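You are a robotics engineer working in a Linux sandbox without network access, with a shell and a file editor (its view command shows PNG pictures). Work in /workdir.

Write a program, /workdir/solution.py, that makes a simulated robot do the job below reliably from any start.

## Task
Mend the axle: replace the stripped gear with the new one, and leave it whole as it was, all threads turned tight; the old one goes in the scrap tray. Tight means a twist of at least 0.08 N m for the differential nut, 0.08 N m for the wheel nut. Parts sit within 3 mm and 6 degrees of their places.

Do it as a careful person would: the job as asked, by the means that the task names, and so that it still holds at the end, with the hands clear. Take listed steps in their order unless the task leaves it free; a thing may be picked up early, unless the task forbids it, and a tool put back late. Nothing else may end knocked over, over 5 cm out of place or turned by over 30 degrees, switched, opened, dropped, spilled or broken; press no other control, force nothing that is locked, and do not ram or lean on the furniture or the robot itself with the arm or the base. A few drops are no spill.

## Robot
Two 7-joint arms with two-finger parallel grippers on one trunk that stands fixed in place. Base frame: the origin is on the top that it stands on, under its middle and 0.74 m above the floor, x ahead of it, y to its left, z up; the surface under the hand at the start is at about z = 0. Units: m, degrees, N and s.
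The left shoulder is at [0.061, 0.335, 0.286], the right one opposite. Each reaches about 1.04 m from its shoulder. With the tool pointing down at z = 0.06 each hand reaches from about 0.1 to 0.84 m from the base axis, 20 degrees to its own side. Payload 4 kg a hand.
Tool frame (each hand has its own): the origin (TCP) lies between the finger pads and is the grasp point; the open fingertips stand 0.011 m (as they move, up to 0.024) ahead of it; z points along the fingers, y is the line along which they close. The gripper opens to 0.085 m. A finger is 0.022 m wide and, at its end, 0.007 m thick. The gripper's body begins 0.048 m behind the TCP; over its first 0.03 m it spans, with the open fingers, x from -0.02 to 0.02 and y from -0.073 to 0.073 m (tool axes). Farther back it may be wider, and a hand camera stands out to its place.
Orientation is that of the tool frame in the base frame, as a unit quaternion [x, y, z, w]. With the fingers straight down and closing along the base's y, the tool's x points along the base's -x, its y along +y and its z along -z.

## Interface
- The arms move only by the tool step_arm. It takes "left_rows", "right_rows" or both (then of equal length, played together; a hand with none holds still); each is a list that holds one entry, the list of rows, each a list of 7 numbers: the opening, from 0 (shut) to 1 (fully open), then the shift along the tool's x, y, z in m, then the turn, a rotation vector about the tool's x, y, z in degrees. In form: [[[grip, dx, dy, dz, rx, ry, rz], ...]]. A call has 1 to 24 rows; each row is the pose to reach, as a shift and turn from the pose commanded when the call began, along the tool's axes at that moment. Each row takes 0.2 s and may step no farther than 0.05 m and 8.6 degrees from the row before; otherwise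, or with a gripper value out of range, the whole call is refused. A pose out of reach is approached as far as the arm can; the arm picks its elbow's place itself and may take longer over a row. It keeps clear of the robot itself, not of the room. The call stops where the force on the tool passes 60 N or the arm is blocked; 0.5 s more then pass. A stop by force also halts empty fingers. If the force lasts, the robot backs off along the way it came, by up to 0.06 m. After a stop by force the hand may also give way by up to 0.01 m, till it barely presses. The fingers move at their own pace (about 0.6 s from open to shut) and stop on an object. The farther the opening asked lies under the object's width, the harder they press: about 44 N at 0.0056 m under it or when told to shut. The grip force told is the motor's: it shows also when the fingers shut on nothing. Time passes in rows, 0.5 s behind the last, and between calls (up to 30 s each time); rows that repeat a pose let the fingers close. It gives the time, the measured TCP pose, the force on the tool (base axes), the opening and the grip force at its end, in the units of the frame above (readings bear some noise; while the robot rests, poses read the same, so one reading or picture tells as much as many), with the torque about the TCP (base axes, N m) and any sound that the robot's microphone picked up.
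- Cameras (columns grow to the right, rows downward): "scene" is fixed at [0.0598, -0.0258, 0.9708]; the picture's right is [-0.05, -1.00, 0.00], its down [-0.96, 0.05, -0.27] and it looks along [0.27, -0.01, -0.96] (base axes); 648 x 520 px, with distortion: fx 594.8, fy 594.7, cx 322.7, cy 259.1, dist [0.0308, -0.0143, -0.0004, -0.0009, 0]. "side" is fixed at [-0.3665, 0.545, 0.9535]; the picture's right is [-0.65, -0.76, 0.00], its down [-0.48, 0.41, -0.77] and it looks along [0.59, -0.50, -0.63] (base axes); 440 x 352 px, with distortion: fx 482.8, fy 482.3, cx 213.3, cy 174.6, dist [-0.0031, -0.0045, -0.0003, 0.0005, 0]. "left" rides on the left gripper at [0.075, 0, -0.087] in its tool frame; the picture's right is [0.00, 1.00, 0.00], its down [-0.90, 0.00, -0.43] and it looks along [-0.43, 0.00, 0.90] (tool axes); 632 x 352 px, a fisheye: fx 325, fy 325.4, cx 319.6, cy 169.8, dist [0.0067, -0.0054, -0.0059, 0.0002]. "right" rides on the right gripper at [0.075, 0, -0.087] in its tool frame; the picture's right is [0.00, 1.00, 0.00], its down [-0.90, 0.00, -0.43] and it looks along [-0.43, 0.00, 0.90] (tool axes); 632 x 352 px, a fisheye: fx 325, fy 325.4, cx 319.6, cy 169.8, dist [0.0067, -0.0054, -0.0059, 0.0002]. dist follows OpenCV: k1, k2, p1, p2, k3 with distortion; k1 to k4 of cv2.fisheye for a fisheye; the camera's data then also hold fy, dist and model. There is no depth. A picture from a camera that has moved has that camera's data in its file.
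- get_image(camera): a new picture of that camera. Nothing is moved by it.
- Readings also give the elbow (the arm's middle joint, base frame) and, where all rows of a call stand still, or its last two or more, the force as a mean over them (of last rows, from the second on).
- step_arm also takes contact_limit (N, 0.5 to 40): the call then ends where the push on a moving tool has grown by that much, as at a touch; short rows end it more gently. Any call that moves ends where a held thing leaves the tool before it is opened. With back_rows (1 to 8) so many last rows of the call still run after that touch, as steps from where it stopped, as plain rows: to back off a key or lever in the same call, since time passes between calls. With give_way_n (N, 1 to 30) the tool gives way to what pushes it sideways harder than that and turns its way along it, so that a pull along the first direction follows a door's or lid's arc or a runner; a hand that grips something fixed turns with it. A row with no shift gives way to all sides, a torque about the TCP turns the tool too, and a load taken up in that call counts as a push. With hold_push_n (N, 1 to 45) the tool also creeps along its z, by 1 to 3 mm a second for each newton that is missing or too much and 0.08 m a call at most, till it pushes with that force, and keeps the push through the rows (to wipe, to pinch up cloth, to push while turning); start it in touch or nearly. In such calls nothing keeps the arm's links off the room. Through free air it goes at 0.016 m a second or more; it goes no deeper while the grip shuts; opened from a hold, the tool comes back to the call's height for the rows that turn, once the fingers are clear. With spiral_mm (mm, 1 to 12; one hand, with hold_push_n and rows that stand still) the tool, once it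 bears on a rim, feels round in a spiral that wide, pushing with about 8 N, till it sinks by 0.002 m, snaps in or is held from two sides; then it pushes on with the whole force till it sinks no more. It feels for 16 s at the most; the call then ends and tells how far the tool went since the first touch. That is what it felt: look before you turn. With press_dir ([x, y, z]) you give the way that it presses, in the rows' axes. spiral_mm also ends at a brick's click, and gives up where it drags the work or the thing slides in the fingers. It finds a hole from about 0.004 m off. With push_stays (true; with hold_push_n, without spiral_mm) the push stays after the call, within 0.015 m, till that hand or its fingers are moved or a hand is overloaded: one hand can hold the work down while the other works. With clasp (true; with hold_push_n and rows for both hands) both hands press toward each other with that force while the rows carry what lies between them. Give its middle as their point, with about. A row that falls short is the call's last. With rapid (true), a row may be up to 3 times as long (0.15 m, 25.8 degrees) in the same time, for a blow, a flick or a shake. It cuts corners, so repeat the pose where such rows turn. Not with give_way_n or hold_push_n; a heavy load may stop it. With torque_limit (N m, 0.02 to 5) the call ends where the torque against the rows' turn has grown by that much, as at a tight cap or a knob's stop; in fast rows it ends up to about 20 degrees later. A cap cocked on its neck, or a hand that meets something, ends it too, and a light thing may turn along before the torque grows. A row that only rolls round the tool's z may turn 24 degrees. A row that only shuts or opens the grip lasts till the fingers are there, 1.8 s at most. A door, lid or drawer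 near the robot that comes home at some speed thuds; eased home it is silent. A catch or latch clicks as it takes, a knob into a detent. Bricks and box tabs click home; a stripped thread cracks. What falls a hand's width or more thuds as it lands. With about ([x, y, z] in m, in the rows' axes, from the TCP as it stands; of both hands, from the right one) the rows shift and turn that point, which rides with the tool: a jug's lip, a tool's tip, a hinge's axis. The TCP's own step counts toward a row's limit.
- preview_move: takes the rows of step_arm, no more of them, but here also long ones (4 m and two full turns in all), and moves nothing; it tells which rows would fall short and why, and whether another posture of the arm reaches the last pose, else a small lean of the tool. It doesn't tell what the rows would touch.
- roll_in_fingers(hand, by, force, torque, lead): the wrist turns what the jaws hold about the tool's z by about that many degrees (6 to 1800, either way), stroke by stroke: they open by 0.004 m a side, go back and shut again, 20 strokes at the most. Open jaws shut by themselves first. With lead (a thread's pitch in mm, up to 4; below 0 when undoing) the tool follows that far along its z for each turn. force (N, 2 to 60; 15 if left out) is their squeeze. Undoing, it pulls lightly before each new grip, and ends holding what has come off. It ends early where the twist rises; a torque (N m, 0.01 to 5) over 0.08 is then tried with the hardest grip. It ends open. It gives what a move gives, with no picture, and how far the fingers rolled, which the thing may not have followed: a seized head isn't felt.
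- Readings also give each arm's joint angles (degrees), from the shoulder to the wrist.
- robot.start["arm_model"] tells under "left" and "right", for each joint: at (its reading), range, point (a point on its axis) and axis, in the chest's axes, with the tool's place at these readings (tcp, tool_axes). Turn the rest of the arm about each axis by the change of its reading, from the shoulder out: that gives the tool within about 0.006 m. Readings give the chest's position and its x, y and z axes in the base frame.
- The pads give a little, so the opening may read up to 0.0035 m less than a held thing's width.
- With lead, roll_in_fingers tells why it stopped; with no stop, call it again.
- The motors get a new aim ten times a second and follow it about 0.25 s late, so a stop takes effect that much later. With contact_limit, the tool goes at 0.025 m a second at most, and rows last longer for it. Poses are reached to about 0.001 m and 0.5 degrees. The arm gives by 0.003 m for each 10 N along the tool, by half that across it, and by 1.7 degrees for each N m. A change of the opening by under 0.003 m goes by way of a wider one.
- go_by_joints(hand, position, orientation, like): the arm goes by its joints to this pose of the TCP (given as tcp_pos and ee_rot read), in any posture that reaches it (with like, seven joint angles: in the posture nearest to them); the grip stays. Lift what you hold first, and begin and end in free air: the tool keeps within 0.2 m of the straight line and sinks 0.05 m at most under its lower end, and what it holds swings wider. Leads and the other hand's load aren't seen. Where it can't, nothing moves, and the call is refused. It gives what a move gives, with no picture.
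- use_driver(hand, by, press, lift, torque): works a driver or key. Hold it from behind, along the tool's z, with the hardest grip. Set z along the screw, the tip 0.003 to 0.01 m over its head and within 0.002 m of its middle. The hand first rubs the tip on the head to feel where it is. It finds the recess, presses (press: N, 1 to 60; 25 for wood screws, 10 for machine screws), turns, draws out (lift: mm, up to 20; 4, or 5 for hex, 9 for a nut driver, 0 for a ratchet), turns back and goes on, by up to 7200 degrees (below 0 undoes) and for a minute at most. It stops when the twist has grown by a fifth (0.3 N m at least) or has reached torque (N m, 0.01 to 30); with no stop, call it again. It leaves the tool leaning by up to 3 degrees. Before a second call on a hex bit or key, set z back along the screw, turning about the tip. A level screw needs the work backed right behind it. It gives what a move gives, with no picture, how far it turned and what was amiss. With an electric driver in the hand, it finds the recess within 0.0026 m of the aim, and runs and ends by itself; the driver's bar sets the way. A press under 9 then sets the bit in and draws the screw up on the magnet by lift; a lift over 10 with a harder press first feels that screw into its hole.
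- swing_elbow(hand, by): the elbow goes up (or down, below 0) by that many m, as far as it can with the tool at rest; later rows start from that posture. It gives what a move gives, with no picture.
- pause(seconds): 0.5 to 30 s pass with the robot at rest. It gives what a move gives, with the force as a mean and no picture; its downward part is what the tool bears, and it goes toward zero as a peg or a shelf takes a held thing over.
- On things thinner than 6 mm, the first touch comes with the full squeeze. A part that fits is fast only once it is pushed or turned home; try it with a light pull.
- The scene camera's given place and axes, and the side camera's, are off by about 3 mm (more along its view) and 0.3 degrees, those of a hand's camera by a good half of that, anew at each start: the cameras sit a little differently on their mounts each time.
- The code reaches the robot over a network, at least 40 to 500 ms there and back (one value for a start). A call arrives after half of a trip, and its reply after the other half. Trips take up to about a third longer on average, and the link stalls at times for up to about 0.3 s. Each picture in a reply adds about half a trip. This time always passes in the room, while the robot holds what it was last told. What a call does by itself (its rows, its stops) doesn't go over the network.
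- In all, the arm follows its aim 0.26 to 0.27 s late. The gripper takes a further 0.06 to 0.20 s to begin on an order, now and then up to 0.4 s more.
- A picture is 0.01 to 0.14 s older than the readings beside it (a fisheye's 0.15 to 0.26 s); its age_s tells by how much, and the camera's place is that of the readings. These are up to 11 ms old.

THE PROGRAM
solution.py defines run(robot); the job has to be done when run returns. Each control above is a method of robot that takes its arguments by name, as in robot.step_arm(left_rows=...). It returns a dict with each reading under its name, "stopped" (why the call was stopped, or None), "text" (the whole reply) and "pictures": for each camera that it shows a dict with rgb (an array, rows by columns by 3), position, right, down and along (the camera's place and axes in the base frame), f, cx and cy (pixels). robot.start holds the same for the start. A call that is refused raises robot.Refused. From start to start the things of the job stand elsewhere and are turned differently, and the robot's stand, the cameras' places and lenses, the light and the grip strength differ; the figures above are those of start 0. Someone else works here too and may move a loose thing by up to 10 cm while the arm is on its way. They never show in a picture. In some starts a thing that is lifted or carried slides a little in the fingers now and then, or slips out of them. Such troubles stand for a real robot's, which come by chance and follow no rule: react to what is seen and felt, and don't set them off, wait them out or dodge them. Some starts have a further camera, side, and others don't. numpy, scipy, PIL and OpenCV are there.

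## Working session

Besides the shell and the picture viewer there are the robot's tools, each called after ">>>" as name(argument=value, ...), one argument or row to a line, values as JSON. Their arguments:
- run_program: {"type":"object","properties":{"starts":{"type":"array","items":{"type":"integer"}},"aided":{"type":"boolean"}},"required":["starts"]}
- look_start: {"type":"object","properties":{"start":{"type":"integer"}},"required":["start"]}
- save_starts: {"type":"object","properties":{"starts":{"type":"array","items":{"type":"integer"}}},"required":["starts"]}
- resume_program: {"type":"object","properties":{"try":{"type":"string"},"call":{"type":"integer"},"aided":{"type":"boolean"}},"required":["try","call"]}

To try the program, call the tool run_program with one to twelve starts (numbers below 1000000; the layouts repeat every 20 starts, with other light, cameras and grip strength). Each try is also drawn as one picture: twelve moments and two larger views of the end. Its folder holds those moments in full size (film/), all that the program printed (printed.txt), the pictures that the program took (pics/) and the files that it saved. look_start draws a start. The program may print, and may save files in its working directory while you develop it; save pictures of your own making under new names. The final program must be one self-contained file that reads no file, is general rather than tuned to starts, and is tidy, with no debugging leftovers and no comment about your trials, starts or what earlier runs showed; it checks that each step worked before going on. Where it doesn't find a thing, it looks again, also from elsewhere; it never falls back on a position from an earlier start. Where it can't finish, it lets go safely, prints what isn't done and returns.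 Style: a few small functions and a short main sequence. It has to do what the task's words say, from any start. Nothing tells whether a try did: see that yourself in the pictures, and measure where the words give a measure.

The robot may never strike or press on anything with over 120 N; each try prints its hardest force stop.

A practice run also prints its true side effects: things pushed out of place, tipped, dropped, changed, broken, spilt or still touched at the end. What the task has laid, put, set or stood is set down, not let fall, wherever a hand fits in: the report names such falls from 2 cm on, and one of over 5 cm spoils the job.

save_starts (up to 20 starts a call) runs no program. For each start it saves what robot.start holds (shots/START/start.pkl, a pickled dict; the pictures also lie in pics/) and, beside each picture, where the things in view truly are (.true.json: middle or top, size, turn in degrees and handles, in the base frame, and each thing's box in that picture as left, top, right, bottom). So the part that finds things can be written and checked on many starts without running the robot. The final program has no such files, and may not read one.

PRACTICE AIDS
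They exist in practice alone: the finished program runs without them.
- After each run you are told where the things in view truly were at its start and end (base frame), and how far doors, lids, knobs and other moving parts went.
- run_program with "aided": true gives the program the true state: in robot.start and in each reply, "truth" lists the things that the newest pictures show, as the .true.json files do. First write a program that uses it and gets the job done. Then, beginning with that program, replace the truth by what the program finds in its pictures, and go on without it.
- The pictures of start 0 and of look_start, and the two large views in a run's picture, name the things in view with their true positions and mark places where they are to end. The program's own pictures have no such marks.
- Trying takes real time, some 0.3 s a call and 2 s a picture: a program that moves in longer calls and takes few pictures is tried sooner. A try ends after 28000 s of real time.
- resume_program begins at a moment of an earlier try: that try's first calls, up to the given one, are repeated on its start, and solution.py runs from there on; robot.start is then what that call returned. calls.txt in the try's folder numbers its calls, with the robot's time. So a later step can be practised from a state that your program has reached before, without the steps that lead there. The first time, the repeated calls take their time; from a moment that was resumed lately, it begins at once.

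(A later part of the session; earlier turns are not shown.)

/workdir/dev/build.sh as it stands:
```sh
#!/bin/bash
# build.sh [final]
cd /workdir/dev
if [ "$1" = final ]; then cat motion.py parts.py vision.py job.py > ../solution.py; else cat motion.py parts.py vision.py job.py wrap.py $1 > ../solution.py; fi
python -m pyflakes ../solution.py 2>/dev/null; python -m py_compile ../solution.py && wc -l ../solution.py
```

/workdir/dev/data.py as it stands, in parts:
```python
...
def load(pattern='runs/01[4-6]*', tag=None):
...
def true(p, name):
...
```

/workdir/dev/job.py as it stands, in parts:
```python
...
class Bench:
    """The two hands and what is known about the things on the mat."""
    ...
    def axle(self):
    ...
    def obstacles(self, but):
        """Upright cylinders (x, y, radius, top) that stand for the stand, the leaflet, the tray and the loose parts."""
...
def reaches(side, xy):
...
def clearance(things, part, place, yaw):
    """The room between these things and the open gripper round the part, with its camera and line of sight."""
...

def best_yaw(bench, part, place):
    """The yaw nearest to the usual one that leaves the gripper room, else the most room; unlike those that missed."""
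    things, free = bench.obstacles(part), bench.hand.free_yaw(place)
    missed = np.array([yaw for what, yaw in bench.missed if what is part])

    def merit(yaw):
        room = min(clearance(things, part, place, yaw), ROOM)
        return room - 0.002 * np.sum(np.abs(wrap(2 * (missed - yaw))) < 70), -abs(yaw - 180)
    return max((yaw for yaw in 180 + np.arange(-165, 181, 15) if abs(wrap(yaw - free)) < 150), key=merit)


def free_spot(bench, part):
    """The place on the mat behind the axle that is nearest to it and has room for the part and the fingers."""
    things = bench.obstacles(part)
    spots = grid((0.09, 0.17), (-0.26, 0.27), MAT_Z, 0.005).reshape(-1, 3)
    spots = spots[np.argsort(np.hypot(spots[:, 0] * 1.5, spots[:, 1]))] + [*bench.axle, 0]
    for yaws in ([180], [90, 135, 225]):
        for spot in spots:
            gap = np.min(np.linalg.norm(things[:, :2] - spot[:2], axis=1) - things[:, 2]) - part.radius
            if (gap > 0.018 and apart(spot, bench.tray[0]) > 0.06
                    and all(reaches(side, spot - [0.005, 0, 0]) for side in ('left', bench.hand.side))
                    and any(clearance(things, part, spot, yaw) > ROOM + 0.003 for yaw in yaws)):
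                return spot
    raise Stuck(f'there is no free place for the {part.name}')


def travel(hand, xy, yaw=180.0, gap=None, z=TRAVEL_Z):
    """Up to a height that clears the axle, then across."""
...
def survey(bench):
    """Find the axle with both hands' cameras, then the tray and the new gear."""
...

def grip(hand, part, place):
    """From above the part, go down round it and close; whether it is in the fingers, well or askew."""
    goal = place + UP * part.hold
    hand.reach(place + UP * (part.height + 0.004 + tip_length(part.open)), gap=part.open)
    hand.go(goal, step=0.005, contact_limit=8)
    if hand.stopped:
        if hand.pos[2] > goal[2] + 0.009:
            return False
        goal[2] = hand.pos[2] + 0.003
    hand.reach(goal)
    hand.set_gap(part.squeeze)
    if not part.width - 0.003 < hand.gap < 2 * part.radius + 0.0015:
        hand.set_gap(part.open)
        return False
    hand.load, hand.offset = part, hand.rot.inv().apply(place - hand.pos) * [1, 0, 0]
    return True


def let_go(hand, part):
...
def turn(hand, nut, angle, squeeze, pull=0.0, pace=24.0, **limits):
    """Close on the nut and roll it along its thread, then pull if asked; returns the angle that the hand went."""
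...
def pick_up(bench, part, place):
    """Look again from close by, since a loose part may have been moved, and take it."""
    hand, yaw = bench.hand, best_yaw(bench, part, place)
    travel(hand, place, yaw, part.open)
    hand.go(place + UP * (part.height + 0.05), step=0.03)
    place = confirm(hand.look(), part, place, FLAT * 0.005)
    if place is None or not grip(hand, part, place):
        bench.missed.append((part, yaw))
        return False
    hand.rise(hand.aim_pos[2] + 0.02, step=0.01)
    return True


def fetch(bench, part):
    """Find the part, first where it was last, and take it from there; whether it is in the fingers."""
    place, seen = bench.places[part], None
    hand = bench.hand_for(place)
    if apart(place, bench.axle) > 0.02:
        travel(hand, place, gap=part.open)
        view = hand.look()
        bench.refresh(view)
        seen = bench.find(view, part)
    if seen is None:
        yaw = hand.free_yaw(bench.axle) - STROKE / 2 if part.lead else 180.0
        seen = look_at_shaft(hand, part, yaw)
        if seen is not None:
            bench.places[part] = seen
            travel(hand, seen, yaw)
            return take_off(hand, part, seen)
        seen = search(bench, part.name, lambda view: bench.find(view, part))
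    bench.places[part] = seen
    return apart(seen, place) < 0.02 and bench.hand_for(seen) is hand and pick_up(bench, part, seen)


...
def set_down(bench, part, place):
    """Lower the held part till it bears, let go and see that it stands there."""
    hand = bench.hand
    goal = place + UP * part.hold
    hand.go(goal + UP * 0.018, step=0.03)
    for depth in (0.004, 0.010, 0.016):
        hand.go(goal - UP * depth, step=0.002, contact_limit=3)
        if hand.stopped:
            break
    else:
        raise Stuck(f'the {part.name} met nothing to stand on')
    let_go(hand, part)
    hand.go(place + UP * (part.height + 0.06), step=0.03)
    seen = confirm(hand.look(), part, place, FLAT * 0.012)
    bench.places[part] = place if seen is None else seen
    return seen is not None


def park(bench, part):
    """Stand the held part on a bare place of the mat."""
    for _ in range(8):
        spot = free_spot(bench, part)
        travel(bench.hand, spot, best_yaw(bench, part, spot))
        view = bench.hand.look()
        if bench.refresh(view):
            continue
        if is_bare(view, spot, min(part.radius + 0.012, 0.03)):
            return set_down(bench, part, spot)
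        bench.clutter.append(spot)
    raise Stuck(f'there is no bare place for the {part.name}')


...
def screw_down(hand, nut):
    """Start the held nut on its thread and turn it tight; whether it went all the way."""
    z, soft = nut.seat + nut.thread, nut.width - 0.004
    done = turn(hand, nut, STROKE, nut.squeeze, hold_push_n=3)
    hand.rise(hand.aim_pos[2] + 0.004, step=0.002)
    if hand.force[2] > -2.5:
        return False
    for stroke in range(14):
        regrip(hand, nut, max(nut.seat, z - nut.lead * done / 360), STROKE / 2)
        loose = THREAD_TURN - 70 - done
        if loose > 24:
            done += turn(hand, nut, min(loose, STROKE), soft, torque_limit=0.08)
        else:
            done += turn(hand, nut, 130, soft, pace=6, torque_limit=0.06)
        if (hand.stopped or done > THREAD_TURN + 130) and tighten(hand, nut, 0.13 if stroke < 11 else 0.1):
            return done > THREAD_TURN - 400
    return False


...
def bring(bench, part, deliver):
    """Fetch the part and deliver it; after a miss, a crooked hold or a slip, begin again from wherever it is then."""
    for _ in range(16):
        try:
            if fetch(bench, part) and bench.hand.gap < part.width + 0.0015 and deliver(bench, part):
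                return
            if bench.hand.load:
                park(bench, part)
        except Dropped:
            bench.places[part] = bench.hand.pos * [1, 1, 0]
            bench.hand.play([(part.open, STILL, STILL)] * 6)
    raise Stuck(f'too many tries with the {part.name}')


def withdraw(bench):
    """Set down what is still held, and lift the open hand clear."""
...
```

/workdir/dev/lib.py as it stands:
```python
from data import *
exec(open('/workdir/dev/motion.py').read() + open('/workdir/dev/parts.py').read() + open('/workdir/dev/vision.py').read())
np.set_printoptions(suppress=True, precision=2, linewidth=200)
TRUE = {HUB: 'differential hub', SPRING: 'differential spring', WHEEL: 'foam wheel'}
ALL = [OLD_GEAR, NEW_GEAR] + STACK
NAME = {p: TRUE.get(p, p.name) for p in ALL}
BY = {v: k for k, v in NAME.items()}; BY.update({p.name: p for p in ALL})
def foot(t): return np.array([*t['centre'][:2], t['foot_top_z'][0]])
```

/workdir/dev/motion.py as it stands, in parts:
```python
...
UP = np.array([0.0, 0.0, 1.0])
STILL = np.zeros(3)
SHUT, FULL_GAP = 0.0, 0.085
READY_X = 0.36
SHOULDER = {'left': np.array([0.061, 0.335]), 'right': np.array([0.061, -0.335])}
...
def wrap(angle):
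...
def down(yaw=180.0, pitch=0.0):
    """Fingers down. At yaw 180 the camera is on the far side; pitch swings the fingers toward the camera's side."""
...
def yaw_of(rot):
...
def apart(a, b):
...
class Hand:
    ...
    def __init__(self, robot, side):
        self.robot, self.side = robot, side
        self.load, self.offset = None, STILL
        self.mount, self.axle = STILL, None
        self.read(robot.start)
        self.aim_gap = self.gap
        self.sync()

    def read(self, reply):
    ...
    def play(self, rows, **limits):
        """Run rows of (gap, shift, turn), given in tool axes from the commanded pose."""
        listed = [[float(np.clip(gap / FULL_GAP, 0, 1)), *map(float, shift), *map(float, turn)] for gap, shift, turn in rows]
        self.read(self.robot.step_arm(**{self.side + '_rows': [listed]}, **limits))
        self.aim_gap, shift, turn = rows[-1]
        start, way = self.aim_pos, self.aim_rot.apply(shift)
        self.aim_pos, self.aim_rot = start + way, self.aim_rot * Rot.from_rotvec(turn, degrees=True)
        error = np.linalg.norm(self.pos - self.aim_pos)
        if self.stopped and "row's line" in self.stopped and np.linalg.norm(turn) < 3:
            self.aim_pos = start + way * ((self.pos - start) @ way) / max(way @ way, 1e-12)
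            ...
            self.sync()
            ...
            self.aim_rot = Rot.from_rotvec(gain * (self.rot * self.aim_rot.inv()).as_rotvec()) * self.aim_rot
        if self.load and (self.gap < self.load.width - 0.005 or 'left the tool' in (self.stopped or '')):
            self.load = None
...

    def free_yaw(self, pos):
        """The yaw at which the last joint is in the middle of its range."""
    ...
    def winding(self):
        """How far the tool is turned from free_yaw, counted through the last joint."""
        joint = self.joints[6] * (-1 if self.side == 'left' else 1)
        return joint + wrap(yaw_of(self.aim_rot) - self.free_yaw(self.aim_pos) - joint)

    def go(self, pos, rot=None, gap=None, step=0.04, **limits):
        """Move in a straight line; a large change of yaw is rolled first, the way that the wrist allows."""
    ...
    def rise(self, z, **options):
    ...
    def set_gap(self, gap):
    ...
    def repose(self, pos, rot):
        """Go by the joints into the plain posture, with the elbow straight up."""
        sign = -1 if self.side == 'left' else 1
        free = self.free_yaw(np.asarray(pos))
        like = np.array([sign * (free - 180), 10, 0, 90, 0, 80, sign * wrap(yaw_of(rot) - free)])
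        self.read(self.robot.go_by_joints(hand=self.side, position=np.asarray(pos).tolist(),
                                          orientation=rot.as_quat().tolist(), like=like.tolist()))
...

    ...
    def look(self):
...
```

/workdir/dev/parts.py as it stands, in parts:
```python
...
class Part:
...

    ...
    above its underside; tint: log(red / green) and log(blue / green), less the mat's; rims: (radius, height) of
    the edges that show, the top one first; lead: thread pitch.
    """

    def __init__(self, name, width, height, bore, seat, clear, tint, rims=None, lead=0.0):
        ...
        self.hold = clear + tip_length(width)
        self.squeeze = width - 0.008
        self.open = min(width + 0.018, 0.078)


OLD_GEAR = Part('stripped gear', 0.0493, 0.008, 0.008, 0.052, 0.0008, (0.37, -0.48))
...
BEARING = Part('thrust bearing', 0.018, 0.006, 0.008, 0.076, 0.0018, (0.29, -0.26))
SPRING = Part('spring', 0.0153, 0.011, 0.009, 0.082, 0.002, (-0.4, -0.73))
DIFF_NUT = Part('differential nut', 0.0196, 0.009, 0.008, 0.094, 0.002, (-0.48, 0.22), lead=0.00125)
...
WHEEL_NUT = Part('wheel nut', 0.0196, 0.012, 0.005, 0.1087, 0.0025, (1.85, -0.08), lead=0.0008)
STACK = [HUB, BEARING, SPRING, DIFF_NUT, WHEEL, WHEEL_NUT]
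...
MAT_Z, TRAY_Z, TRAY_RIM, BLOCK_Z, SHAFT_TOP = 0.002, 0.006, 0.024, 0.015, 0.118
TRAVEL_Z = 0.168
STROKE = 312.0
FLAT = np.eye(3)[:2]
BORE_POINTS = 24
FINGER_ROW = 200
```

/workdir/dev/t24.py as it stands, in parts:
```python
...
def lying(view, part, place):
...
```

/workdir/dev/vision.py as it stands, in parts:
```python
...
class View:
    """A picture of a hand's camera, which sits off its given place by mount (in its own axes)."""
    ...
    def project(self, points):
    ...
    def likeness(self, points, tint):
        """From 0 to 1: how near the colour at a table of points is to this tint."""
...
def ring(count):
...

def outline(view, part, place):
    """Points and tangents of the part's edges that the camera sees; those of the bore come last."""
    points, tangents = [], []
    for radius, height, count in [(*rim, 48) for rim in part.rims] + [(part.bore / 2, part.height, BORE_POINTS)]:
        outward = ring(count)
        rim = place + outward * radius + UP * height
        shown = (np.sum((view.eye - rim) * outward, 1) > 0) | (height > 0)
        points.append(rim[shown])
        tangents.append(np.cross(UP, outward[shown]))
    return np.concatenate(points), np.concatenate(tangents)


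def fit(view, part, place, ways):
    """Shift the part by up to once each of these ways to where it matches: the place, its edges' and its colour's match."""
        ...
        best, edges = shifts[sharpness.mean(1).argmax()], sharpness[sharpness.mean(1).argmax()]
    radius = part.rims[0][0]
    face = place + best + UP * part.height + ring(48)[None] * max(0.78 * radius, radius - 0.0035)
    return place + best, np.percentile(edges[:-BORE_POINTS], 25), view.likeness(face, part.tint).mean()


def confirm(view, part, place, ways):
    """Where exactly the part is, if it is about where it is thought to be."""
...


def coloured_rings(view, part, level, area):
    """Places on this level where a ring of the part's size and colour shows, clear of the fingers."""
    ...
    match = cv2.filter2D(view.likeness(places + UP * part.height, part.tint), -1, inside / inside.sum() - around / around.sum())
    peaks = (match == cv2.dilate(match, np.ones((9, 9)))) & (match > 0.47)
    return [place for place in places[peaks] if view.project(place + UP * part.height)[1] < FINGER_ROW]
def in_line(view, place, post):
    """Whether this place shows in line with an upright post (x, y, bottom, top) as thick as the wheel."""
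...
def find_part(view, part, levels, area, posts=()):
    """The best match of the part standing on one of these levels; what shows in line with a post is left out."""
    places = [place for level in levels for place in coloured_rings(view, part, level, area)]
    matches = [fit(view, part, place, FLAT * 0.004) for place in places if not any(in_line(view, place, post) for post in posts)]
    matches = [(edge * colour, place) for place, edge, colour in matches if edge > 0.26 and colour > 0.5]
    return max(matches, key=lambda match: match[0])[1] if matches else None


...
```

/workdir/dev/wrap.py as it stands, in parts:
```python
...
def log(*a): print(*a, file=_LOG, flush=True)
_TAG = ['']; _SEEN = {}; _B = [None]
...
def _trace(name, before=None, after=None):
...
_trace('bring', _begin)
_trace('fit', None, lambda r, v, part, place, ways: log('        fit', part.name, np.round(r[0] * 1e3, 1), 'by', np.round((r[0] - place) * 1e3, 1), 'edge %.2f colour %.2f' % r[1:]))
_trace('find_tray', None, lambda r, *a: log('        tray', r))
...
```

```bash
cd /workdir/dev; mkdir -p v2 && cp motion.py parts.py vision.py job.py wrap.py v2/; python - <<'EOF'
s = open('vision.py').read()
def rep(old, new):
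    global s
    assert s.count(old) == 1, old
    s = s.replace(old, new)
rep('''def outline(view, part, place):
    """Points and tangents of the part's edges that the camera sees; those of the bore come last."""
    points, tangents = [], []
    for radius, height, count in [(*rim, 48) for rim in part.rims] + [(part.bore / 2, part.height, BORE_POINTS)]:
        outward = ring(count)
        rim = place + outward * radius + UP * height
        shown = (np.sum((view.eye - rim) * outward, 1) > 0) | (height > 0)
        points.append(rim[shown])
        tangents.append(np.cross(UP, outward[shown]))
''', '''def outline(view, part, place, pose):
    """Points and tangents of the part's edges that the camera sees; those of the bore come last."""
    points, tangents, axis = [], [], pose.apply(UP)
    for radius, height, count in [(*rim, 48) for rim in part.rims] + [(part.bore / 2, part.height, BORE_POINTS)]:
        outward = pose.apply(ring(count))
        rim = place + outward * radius + axis * height
        shown = (np.sum((view.eye - rim) * outward, 1) > 0) | (height > 0)
        points.append(rim[shown])
        tangents.append(np.cross(axis, outward[shown]))
''')
rep('def fit(view, part, place, ways):', 'def fit(view, part, place, ways, pose=UPRIGHT):')
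rep('outline(view, part, place)\n', 'outline(view, part, place, pose)\n')
rep('''    radius = part.rims[0][0]
    face = place + best + UP * part.height + ring(48)[None] * max(0.78 * radius, radius - 0.0035)
    return place + best, np.percentile(edges[:-BORE_POINTS], 25), view.likeness(face, part.tint).mean()
''', '''    radius, height = part.rims[0][0], part.height * (1 if pose is UPRIGHT else 0.5)
    face = place + best + pose.apply(UP * height + ring(48) * max(0.78 * radius, radius - 0.0035))
    return place + best, np.percentile(edges[:-BORE_POINTS], 25), view.likeness(face[None], part.tint).mean()


def fit_lying(view, part, place):
    """Like fit, for the part on its side about here; the yaw of its axis comes last."""
    matches, (dx, dy) = [], (view.eye - place)[:2]
    for yaw in np.degrees(np.arctan2(dy, dx)) + np.arange(-90, 90, 12):
        pose = Rot.from_euler('ZY', [yaw, 90], degrees=True)
        end = UP * part.radius - pose.apply(UP) * part.height / 2
        seen, edge, colour = fit(view, part, place + end, FLAT * 0.006, pose)
        matches.append((seen - end, edge, colour, yaw))
    return max(matches, key=lambda match: match[1] * match[2])
''')
open('vision.py', 'w').write(s)
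s = open('parts.py').read()
rep('FLAT = np.eye(3)[:2]\n', 'FLAT, UPRIGHT = np.eye(3)[:2], Rot.identity()\n')
open('parts.py', 'w').write(s)
EOF
cat > t26.py <<'EOF'
from lib import *
import sys
from multiprocessing import Pool
def job(pat):
  out = []
  for p in load(pat):
    if p['tag'] not in BY: continue
    who = p['who'].split('/')[-2]
    part = BY[p['tag']]
    if part not in (SPRING, BEARING, DIFF_NUT, WHEEL_NUT) or who not in ('pick_up', 'set_down', 'fetch', 'search'): continue
    t = true(p, NAME[part])
    if t is None or t['foot_top_z'][0] > 0.004: continue
    view = View(p['pic'], p['mount']); place = np.array([*t['centre'][:2], MAT_Z])
    px = view.project(place)
    if not (20 < px[0] < 610 and 15 < px[1] < 200): continue
    u = fit(view, part, place, FLAT * 0.005); l = fit_lying(view, part, place)
    lie = 60 < t['tilt'] < 120
    out.append((p['id'], part.name, 'near' if who in ('pick_up', 'set_down') else 'far', lie, u[1], u[2], l[1], l[2], wrap(2 * (l[3] - t['yaw'] - 90)) / 2, apart(l[0], place) * 1e3, t['tilt']))
  return out
if __name__ == '__main__':
    pats = [d[9:] for a in sys.argv[1:] for d in sorted(glob.glob('/workdir/' + a))]
    R = sum(Pool(4).map(job, pats), [])
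    for name in (SPRING.name, BEARING.name, DIFF_NUT.name, WHEEL_NUT.name):
        for dist in ('near', 'far'):
            for lie in (False, True):
                r = [x for x in R if x[1:4] == (name, dist, lie)]
                if not r: continue
                a = np.array([x[4:] for x in r]); ratio = a[:, 2] * a[:, 3] / (a[:, 0] * a[:, 1] + 1e-6); o = np.argsort(ratio)
                q = lambda v: np.percentile(v, [0, 10, 50, 100])
                print(f'{name[:9]:9s} {dist:4s} {"LYING" if lie else "up":5s} n{len(r):3d} ratio', q(ratio), 'edge', q(a[:, 2 * lie]), 'col', q(a[:, 1 + 2 * lie]), *(['yaw', q(np.abs(a[:, 4])), 'off', q(a[:, 5])] if lie else []), [(r[i][0], round(ratio[i], 2)) for i in (o[:2] if lie else o[-3:])])
EOF
nproc; time python t26.py 'runs/030*' 'runs/032*' 'runs/031_start11[4-9]'
```

```text
2
spring    near up    n 62 ratio [0.46 0.56 0.71 1.  ] edge [0.23 0.34 0.37 0.43] col [0.86 0.89 0.93 0.98] [('129:283', np.float64(0.89)), ('42:374', np.float64(0.91)), ('127:300', np.float64(1.0))]
spring    near LYING n 23 ratio [1.12 1.46 2.05 3.52] edge [0.31 0.31 0.34 0.44] col [0.66 0.77 0.85 0.91] yaw [0.35 0.88 1.95 6.6 ] off [0.13 0.3  0.72 2.04] [('48:510', np.float64(1.12)), ('48:490', np.float64(1.23))]
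spring    far  up    n 34 ratio [0.63 0.7  0.81 1.04] edge [0.29 0.32 0.33 0.36] col [0.82 0.84 0.89 0.97] [('43:189', np.float64(0.93)), ('112:282', np.float64(0.94)), ('40:138', np.float64(1.04))]
spring    far  LYING n 25 ratio [0.99 1.12 1.2  4.22] edge [0.22 0.31 0.34 0.49] col [0.2  0.74 0.83 0.9 ] yaw [ 0.09  0.73  4.04 19.39] off [0.21 0.48 0.79 2.35] [('44:413', np.float64(0.99)), ('48:235', np.float64(1.07))]
thrust be near up    n 66 ratio [0.33 0.53 0.6  2.62] edge [0.05 0.3  0.32 0.55] col [0.02 0.78 0.87 0.99] [('130:251', np.float64(0.77)), ('118:227', np.float64(1.8)), ('119:290', np.float64(2.62))]
thrust be far  up    n 49 ratio [  0.42   0.51   0.62 130.09] edge [0.13 0.32 0.47 0.61] col [0.   0.58 0.96 0.99] [('46:460', np.float64(4.39)), ('46:445', np.float64(5.9)), ('46:462', np.float64(130.09))]
different near up    n 69 ratio [0.48 0.53 0.63 1.77] edge [0.07 0.38 0.44 0.52] col [0.02 0.77 0.87 0.96] [('113:119', np.float64(0.74)), ('44:163', np.float64(0.76)), ('115:303', np.float64(1.77))]
different near LYING n  4 ratio [1.31 1.34 1.78 2.28] edge [0.39 0.41 0.45 0.47] col [0.62 0.63 0.7  0.76] yaw [2.45 2.68 3.71 4.3 ] off [0.67 0.69 0.73 1.2 ] [('40:506', np.float64(1.31)), ('40:489', np.float64(1.42))]
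different far  up    n 42 ratio [0.47 0.55 0.63 0.82] edge [0.35 0.35 0.37 0.43] col [0.89 0.93 0.95 0.99] [('115:308', np.float64(0.71)), ('49:170', np.float64(0.74)), ('51:480', np.float64(0.82))]
different far  LYING n 18 ratio [1.43 1.62 2.66 4.69] edge [0.35 0.35 0.4  0.53] col [0.47 0.67 0.84 0.94] yaw [ 0.22  0.71  3.83 15.52] off [0.46 0.58 0.89 7.19] [('40:432', np.float64(1.43)), ('40:449', np.float64(1.62))]
wheel nut near up    n 65 ratio [0.53 0.57 0.61 1.03] edge [0.27 0.47 0.5  0.57] col [0.86 0.87 0.88 0.99] [('114:059', np.float64(0.69)), ('40:062', np.float64(0.69)), ('45:065', np.float64(1.03))]
wheel nut far  up    n 39 ratio [0.5  0.53 0.58 0.77] edge [0.41 0.52 0.55 0.58] col [0.86 0.95 0.98 0.99] [('47:610', np.float64(0.65)), ('129:372', np.float64(0.65)), ('45:060', np.float64(0.77))]
real	3m20.034s
user	6m14.060s
sys	0m10.841s
```

```bash
cd /workdir/dev; python - <<'EOF'
def edit(name, *pairs):
    s = open(name).read()
    for old, new in pairs:
        assert s.count(old) == 1, (name, old)
        s = s.replace(old, new)
    open(name, 'w').write(s)

s = open('vision.py').read()
old_lying = s[s.index('def fit_lying'):s.index('def confirm')]
edit('vision.py',
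(old_lying, '''def find_lying(view, part, place):
    """Where the part is and the yaw of its axis, if it lies on its side about here rather than stands."""
    if not part.reversible:
        return None
    _, edge, colour = fit(view, part, place, FLAT * 0.005)
    best, found, (dx, dy) = max(1.1 * edge * colour, 0.17), None, (view.eye - place)[:2]
    for yaw in np.degrees(np.arctan2(dy, dx)) + np.arange(-90, 90, 12):
        pose = Rot.from_euler('ZY', [yaw, 90], degrees=True)
        end = UP * part.radius - pose.apply(UP) * part.height / 2
        seen, edge, colour = fit(view, part, place + end, FLAT * 0.006, pose)
        if edge > 0.26 and edge * colour > best:
            best, found = edge * colour, (seen - end, yaw)
    return found


'''),
('(match > 0.47)', '(match > (0.3 if part.reversible else 0.47))'),
('''    """The best match of the part standing on one of these levels; what shows in line with a post is left out."""
    places = [place for level in levels for place in coloured_rings(view, part, level, area)]
    matches = [fit(view, part, place, FLAT * 0.004) for place in places if not any(in_line(view, place, post) for post in posts)]
    matches = [(edge * colour, place) for place, edge, colour in matches if edge > 0.26 and colour > 0.5]
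    return max(matches, key=lambda match: match[0])[1] if matches else None
''', '''    """The best match of the part standing, else lying, on one of these levels; what shows in line with a post is left out."""
    places = [place for level in levels for place in coloured_rings(view, part, level, area)]
    places = [place for place in places if not any(in_line(view, place, post) for post in posts)]
    matches = [fit(view, part, place, FLAT * 0.004) for place in places]
    matches = [(edge * colour, place) for place, edge, colour in matches if edge > 0.26 and colour > 0.5]
    if matches:
        return max(matches, key=lambda match: match[0])[1]
    return next((lying[0] for lying in (find_lying(view, part, place) for place in places) if lying), None)
'''))

edit('parts.py',
('''    the edges that show, the top one first; lead: thread pitch.
''', '''    the edges that show, the top one first; lead: thread pitch. The small ones are reversible: alike at both ends.
'''),
('''        self.open = min(width + 0.018, 0.078)
''', '''        self.open = min(width + 0.018, 0.078)
        self.reversible = self.radius < 0.01
'''),
('STROKE = 312.0\n', 'STROKE, LEAN = 312.0, 55.0\n'))

edit('motion.py',
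('''        self.robot, self.side = robot, side
        self.load, self.offset = None, STILL
''', '''        self.robot, self.side, self.sign = robot, side, np.sign(SHOULDER[side][1])
        self.load, self.offset, self.span, self.crosswise = None, STILL, 0.0, False
'''),
('self.gap < self.load.width - 0.005', 'self.gap < self.span - 0.005'),
("joint = self.joints[6] * (-1 if self.side == 'left' else 1)", "joint = -self.sign * self.joints[6]"),
("""        sign = -1 if self.side == 'left' else 1
        free = self.free_yaw(np.asarray(pos))
        like = np.array([sign * (free - 180), 10, 0, 90, 0, 80, sign * wrap(yaw_of(rot) - free)])
""", """        free = self.free_yaw(np.asarray(pos))
        like = np.array([self.sign * (180 - free), 10, 0, 90, 0, 80, self.sign * wrap(free - yaw_of(rot))])
"""))

edit('job.py',
('''def best_yaw(bench, part, place):''', '''def best_yaw(bench, part, place, usual=180.0):'''),
('''< 70), -abs(yaw - 180)
    return max((yaw for yaw in 180 + np.arange''', '''< 70), -abs(yaw - usual)
    return max((yaw for yaw in usual + np.arange'''),
('''    """The place on the mat behind the axle that is nearest to it and has room for the part and the fingers."""
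    things = bench.obstacles(part)
''', '''    """The nearest place behind the axle with room for the part and the hand, which leans to its own side if crosswise."""
    hand, things = bench.hand, bench.obstacles(part)
    choices, margin, wrist = ([180], [90, 135, 225]), 0.018, [-0.005, 0, 0]
    if hand.crosswise:
        things = np.vstack([things - np.outer(things[:, 3], [0, hand.sign * far, 0, 0]) for far in np.linspace(0, 3, 9)])
        choices, margin, wrist = ([180 - 90 * hand.sign],), 0.032, [0, 0.25 * hand.sign, 0]
'''),
('''    for yaws in ([180], [90, 135, 225]):
''', '''    for yaws in choices:
'''),
('''            if (gap > 0.018 and apart(spot, bench.tray[0]) > 0.06
                    and all(reaches(side, spot - [0.005, 0, 0]) for side in ('left', bench.hand.side))
''', '''            if (gap > margin and apart(spot, bench.tray[0]) > 0.06
                    and reaches('left', spot - [0.005, 0, 0]) and reaches(hand.side, spot + wrist)
'''),
('''def grip(hand, part, place):
    """From above the part, go down round it and close; whether it is in the fingers, well or askew."""
    goal = place + UP * part.hold
''', '''def grip(hand, part, place, lying=False):
    """From above the part, go down round it and close; whether it is in the fingers, well or askew."""
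    goal = place + UP * part.hold
    least, most = (part.height, np.hypot(part.height, part.width)) if lying else (part.width, 2 * part.radius)
'''),
('''    hand.set_gap(part.squeeze)
    if not part.width - 0.003 < hand.gap < 2 * part.radius + 0.0015:
''', '''    hand.set_gap(least - SQUEEZE)
    if not least - 0.003 < hand.gap < most + 0.0015:
'''),
('''    hand.load, hand.offset = part, hand.rot.inv().apply(place - hand.pos) * [1, 0, 0]
''', '''    hand.load, hand.offset = part, hand.rot.inv().apply(place - hand.pos) * [1, 0, 0]
    hand.span, hand.crosswise = least, lying
'''),
('''    """Look again from close by, since a loose part may have been moved, and take it."""
''', '''    """Look again from close by, since a loose part may have been moved, and take it; a lying one across its axis."""
'''),
('''    place = confirm(hand.look(), part, place, FLAT * 0.005)
    if place is None or not grip(hand, part, place):
''', '''    view = hand.look()
    place, axis = find_lying(view, part, place) or (confirm(view, part, place, FLAT * 0.005), None)
    if axis is not None:
        free = hand.free_yaw(place)
        yaw = best_yaw(bench, part, place, free + wrap(2 * (axis - free)) / 2)
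        travel(hand, place, yaw)
    if place is None or not grip(hand, part, place, lying=axis is not None):
'''),
('''    """Lower the held part till it bears, let go and see that it stands there."""
    hand = bench.hand
    goal = place + UP * part.hold
    hand.go(goal + UP * 0.018, step=0.03)
''', '''    """Lower the held part till it bears, let go and see that it stands; one held crosswise is tipped onto its end."""
    hand = bench.hand
    yaw = yaw_of(hand.aim_rot)
    rot = down(yaw, LEAN if hand.crosswise else 0.0)
    goal = place + UP * part.hold - rot.apply(UP * (part.hold - part.radius)) * [1, 1, 0]
    hand.go(goal + UP * 0.018, rot, step=0.03)
'''),
('''    hand.go(place + UP * (part.height + 0.06), step=0.03)
''', '''    hand.go(place + UP * (part.height + 0.06), down(yaw), step=0.03)
'''),
('''    """Stand the held part on a bare place of the mat."""
    for _ in range(8):
        spot = free_spot(bench, part)
        travel(bench.hand, spot, best_yaw(bench, part, spot))
        view = bench.hand.look()
''', '''    """Stand the held part on a bare place of the mat."""
    hand = bench.hand
    for _ in range(8):
        spot = free_spot(bench, part)
        travel(hand, spot, 180 - 90 * hand.sign if hand.crosswise else best_yaw(bench, part, spot))
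        view = hand.look()
'''),
('turn(hand, nut, STROKE, nut.squeeze, hold_push_n=3)', 'turn(hand, nut, STROKE, nut.width - SQUEEZE, hold_push_n=3)'),
('''            if fetch(bench, part) and bench.hand.gap < part.width + 0.0015 and deliver(bench, part):
                return
''', '''            held_well = fetch(bench, part) and not bench.hand.crosswise and bench.hand.gap < part.width + 0.0015
            if held_well and deliver(bench, part):
                return
'''))
edit('parts.py', ('        self.squeeze = width - 0.008\n', ''))
edit('motion.py', ('SHUT, FULL_GAP = 0.0, 0.085\n', 'SHUT, FULL_GAP, SQUEEZE = 0.0, 0.085, 0.008\n'))
edit('wrap.py',
("_trace('fit', None, lambda r, v, part, place, ways: log(", "_trace('find_lying', None, lambda r, v, part, place: r and log('        LYING', part.name, np.round(r[0] * 1e3, 1), round(r[1] % 180)))\n_trace('fit', None, lambda r, v, part, place, ways, *pose: pose or log("))
EOF
cat > x_lie.py <<'EOF'

import random as _rnd
_rng = _rnd.Random()
def _truth(bench, part):
    r = bench.hand.robot
    out = None
    for cam in (bench.hand.side, 'scene'):
        r.n += 1
        out = next((t for t in r._r.get_image(camera=cam)['truth'] if t['name'].endswith(part.name) and 'centre' in t), None)
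        if out: break
    return out

def _take(bench, part):
    for _ in range(5):
        if fetch(bench, part): return True
    return False

def _lay(bench, part):
    """practice only: put the part on its side at a random place"""
    if not _take(bench, part): return False
    hand = bench.hand
    hand.crosswise = True
    spot = free_spot(bench, part); yaw = 180 - 90 * hand.sign
    travel(hand, spot, yaw)
    hand.go(spot + UP * 0.075, down(yaw, 70))
    hand.go(spot + UP * 0.042, down(yaw, 77), step=0.01, contact_limit=5)
    let_go(hand, part)
    hand.go(spot + UP * 0.12, down(yaw))
    t = _truth(bench, part)
    log('   ## TIPPED', part.name, t and t['tilt'])
    if t is None: return False
    bench.places[part] = np.array([*t['centre'][:2], MAT_Z])
    if not 60 < t['tilt'] < 120: return False
    if not _take(bench, part): return True
    hand = bench.hand
    things = bench.obstacles(part)
    for _ in range(2000):
        a, r = _rng.uniform(0, 6.283), _rng.choice([_rng.uniform(0.055, 0.08), _rng.uniform(0.07, 0.16)])
        spot = np.array([*(bench.axle + r * np.array([np.cos(a), np.sin(a)])), MAT_Z]); yaw = hand.free_yaw(spot) + _rng.uniform(-140, 140)
        d = np.abs(spot[:2] - bench.axle)
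        if reaches(hand.side, spot) and spot[0] > bench.axle[0] - 0.09 and clearance(things, part, spot, yaw) > 0.002 and apart(spot, bench.tray[0]) > 0.06 and (d[0] > 0.046 or d[1] > 0.056): break
    travel(hand, spot, yaw)
    hand.go(spot + UP * (part.hold + 0.015), step=0.03)
    hand.go(spot + UP * (part.hold + 0.001), step=0.003, contact_limit=4)
    let_go(hand, part)
    hand.rise(TRAVEL_Z)
    t = _truth(bench, part)
    log('   ## LAID', part.name, t and np.round((np.array(t['centre']) - [*bench.axle, 0]) * 1e3), t and t['tilt'], t and t['yaw'])
    bench.places[part] = np.array([*(bench.axle + [0.09, 0]), 0])
    return True

def _run(robot):
    _rng.seed(str(robot.start['pictures']['scene']['position']))
    bench = Bench(robot)
    survey(bench)
    for part in reversed(STACK):
        bring(bench, part, park)
    for part in (SPRING, WHEEL_NUT, SPRING, DIFF_NUT, SPRING, BEARING, SPRING):
        log('==== lay', part.name); _TAG[0] = part.name
        try:
            if _lay(bench, part):
                n = robot.n
                bring(bench, part, park)
                t = _truth(bench, part)
                log('   ## RESULT', part.name, 'tilt', t and t['tilt'], 'calls', robot.n - n)
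        except (Stuck, robot.Refused, Dropped) as trouble:
            print('STUCK', part.name, repr(trouble)); log('   ## STUCK', part.name, repr(trouble))
            withdraw(bench)
    withdraw(bench)
EOF
./build.sh x_lie.py; grep -n 'squeeze' job.py | head
```

```text
1022 ../solution.py
234:def turn(hand, nut, angle, squeeze, pull=0.0, pace=24.0, **limits):
237:    rows = [(squeeze, STILL, STILL)] + roll_rows(angle, squeeze, UP * nut.lead * angle / 360, pace=pace)
239:        rows += [(squeeze, rows[-1][1] - UP * pull, rows[-1][2])] * 3
```

```bash
cd /workdir; ls; ls dev dev/v2; ls runs | tail -5; cat dev/build.sh; wc -l dev/*.py solution.py
```

```text
__pycache__
dev
pics
runs
shots
solution.py
start0
dev:
base.py
brief.sh
build.sh
data.py
final_v1.py
final_v2.py
job.py
job_old.py
kin.py
lib.py
mont.py
motion.py
motion_old.py
moves.py
parts.py
parts_old.py
s.sh
t1.py
t10.py
t11.py
t12.py
t13.py
t14.py
t15.py
t16.py
t17.py
t18.py
t19.py
t2.py
t20.py
t21.py
t22.py
t23.py
t24.py
t25.py
t26.py
t3.py
t4.py
t5.py
t6.py
t7.py
t8.py
t9.py
tight.py
v0.py
v2
vision.py
vision_truth.py
wrap.py
x_drop.py
x_lie.py
x_lift.py
x_twist.py
x_up.py

dev/v2:
job.py
motion.py
parts.py
vision.py
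wrap.py
033_start141
033_start142
033_start143
033_start144
033_start145
#!/bin/bash
# build.sh [final]
cd /workdir/dev
if [ "$1" = final ]; then cat motion.py parts.py vision.py job.py > ../solution.py; else cat motion.py parts.py vision.py job.py wrap.py $1 > ../solution.py; fi
python -m pyflakes ../solution.py 2>/dev/null; python -m py_compile ../solution.py && wc -l ../solution.py
    95 dev/base.py
    20 dev/data.py
   802 dev/final_v1.py
   840 dev/final_v2.py
   483 dev/job.py
   289 dev/job_old.py
    14 dev/kin.py
     8 dev/lib.py
    19 dev/mont.py
   174 dev/motion.py
   139 dev/motion_old.py
    15 dev/moves.py
    43 dev/parts.py
    26 dev/parts_old.py
    22 dev/t1.py
    13 dev/t10.py
    19 dev/t11.py
    18 dev/t12.py
    20 dev/t13.py
    13 dev/t14.py
    13 dev/t15.py
    12 dev/t16.py
    16 dev/t17.py
    13 dev/t18.py
    20 dev/t19.py
    29 dev/t2.py
    15 dev/t20.py
    25 dev/t21.py
    28 dev/t22.py
    19 dev/t23.py
    43 dev/t24.py
     8 dev/t25.py
    30 dev/t26.py
    21 dev/t3.py
    18 dev/t4.py
    24 dev/t5.py
    10 dev/t6.py
    15 dev/t7.py
    22 dev/t8.py
    20 dev/t9.py
    10 dev/tight.py
    49 dev/v0.py
   172 dev/vision.py
    32 dev/vision_truth.py
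    81 dev/wrap.py
    48 dev/x_drop.py
    69 dev/x_lie.py
    13 dev/x_lift.py
    32 dev/x_twist.py
    21 dev/x_up.py
  1022 solution.py
  5022 total
```

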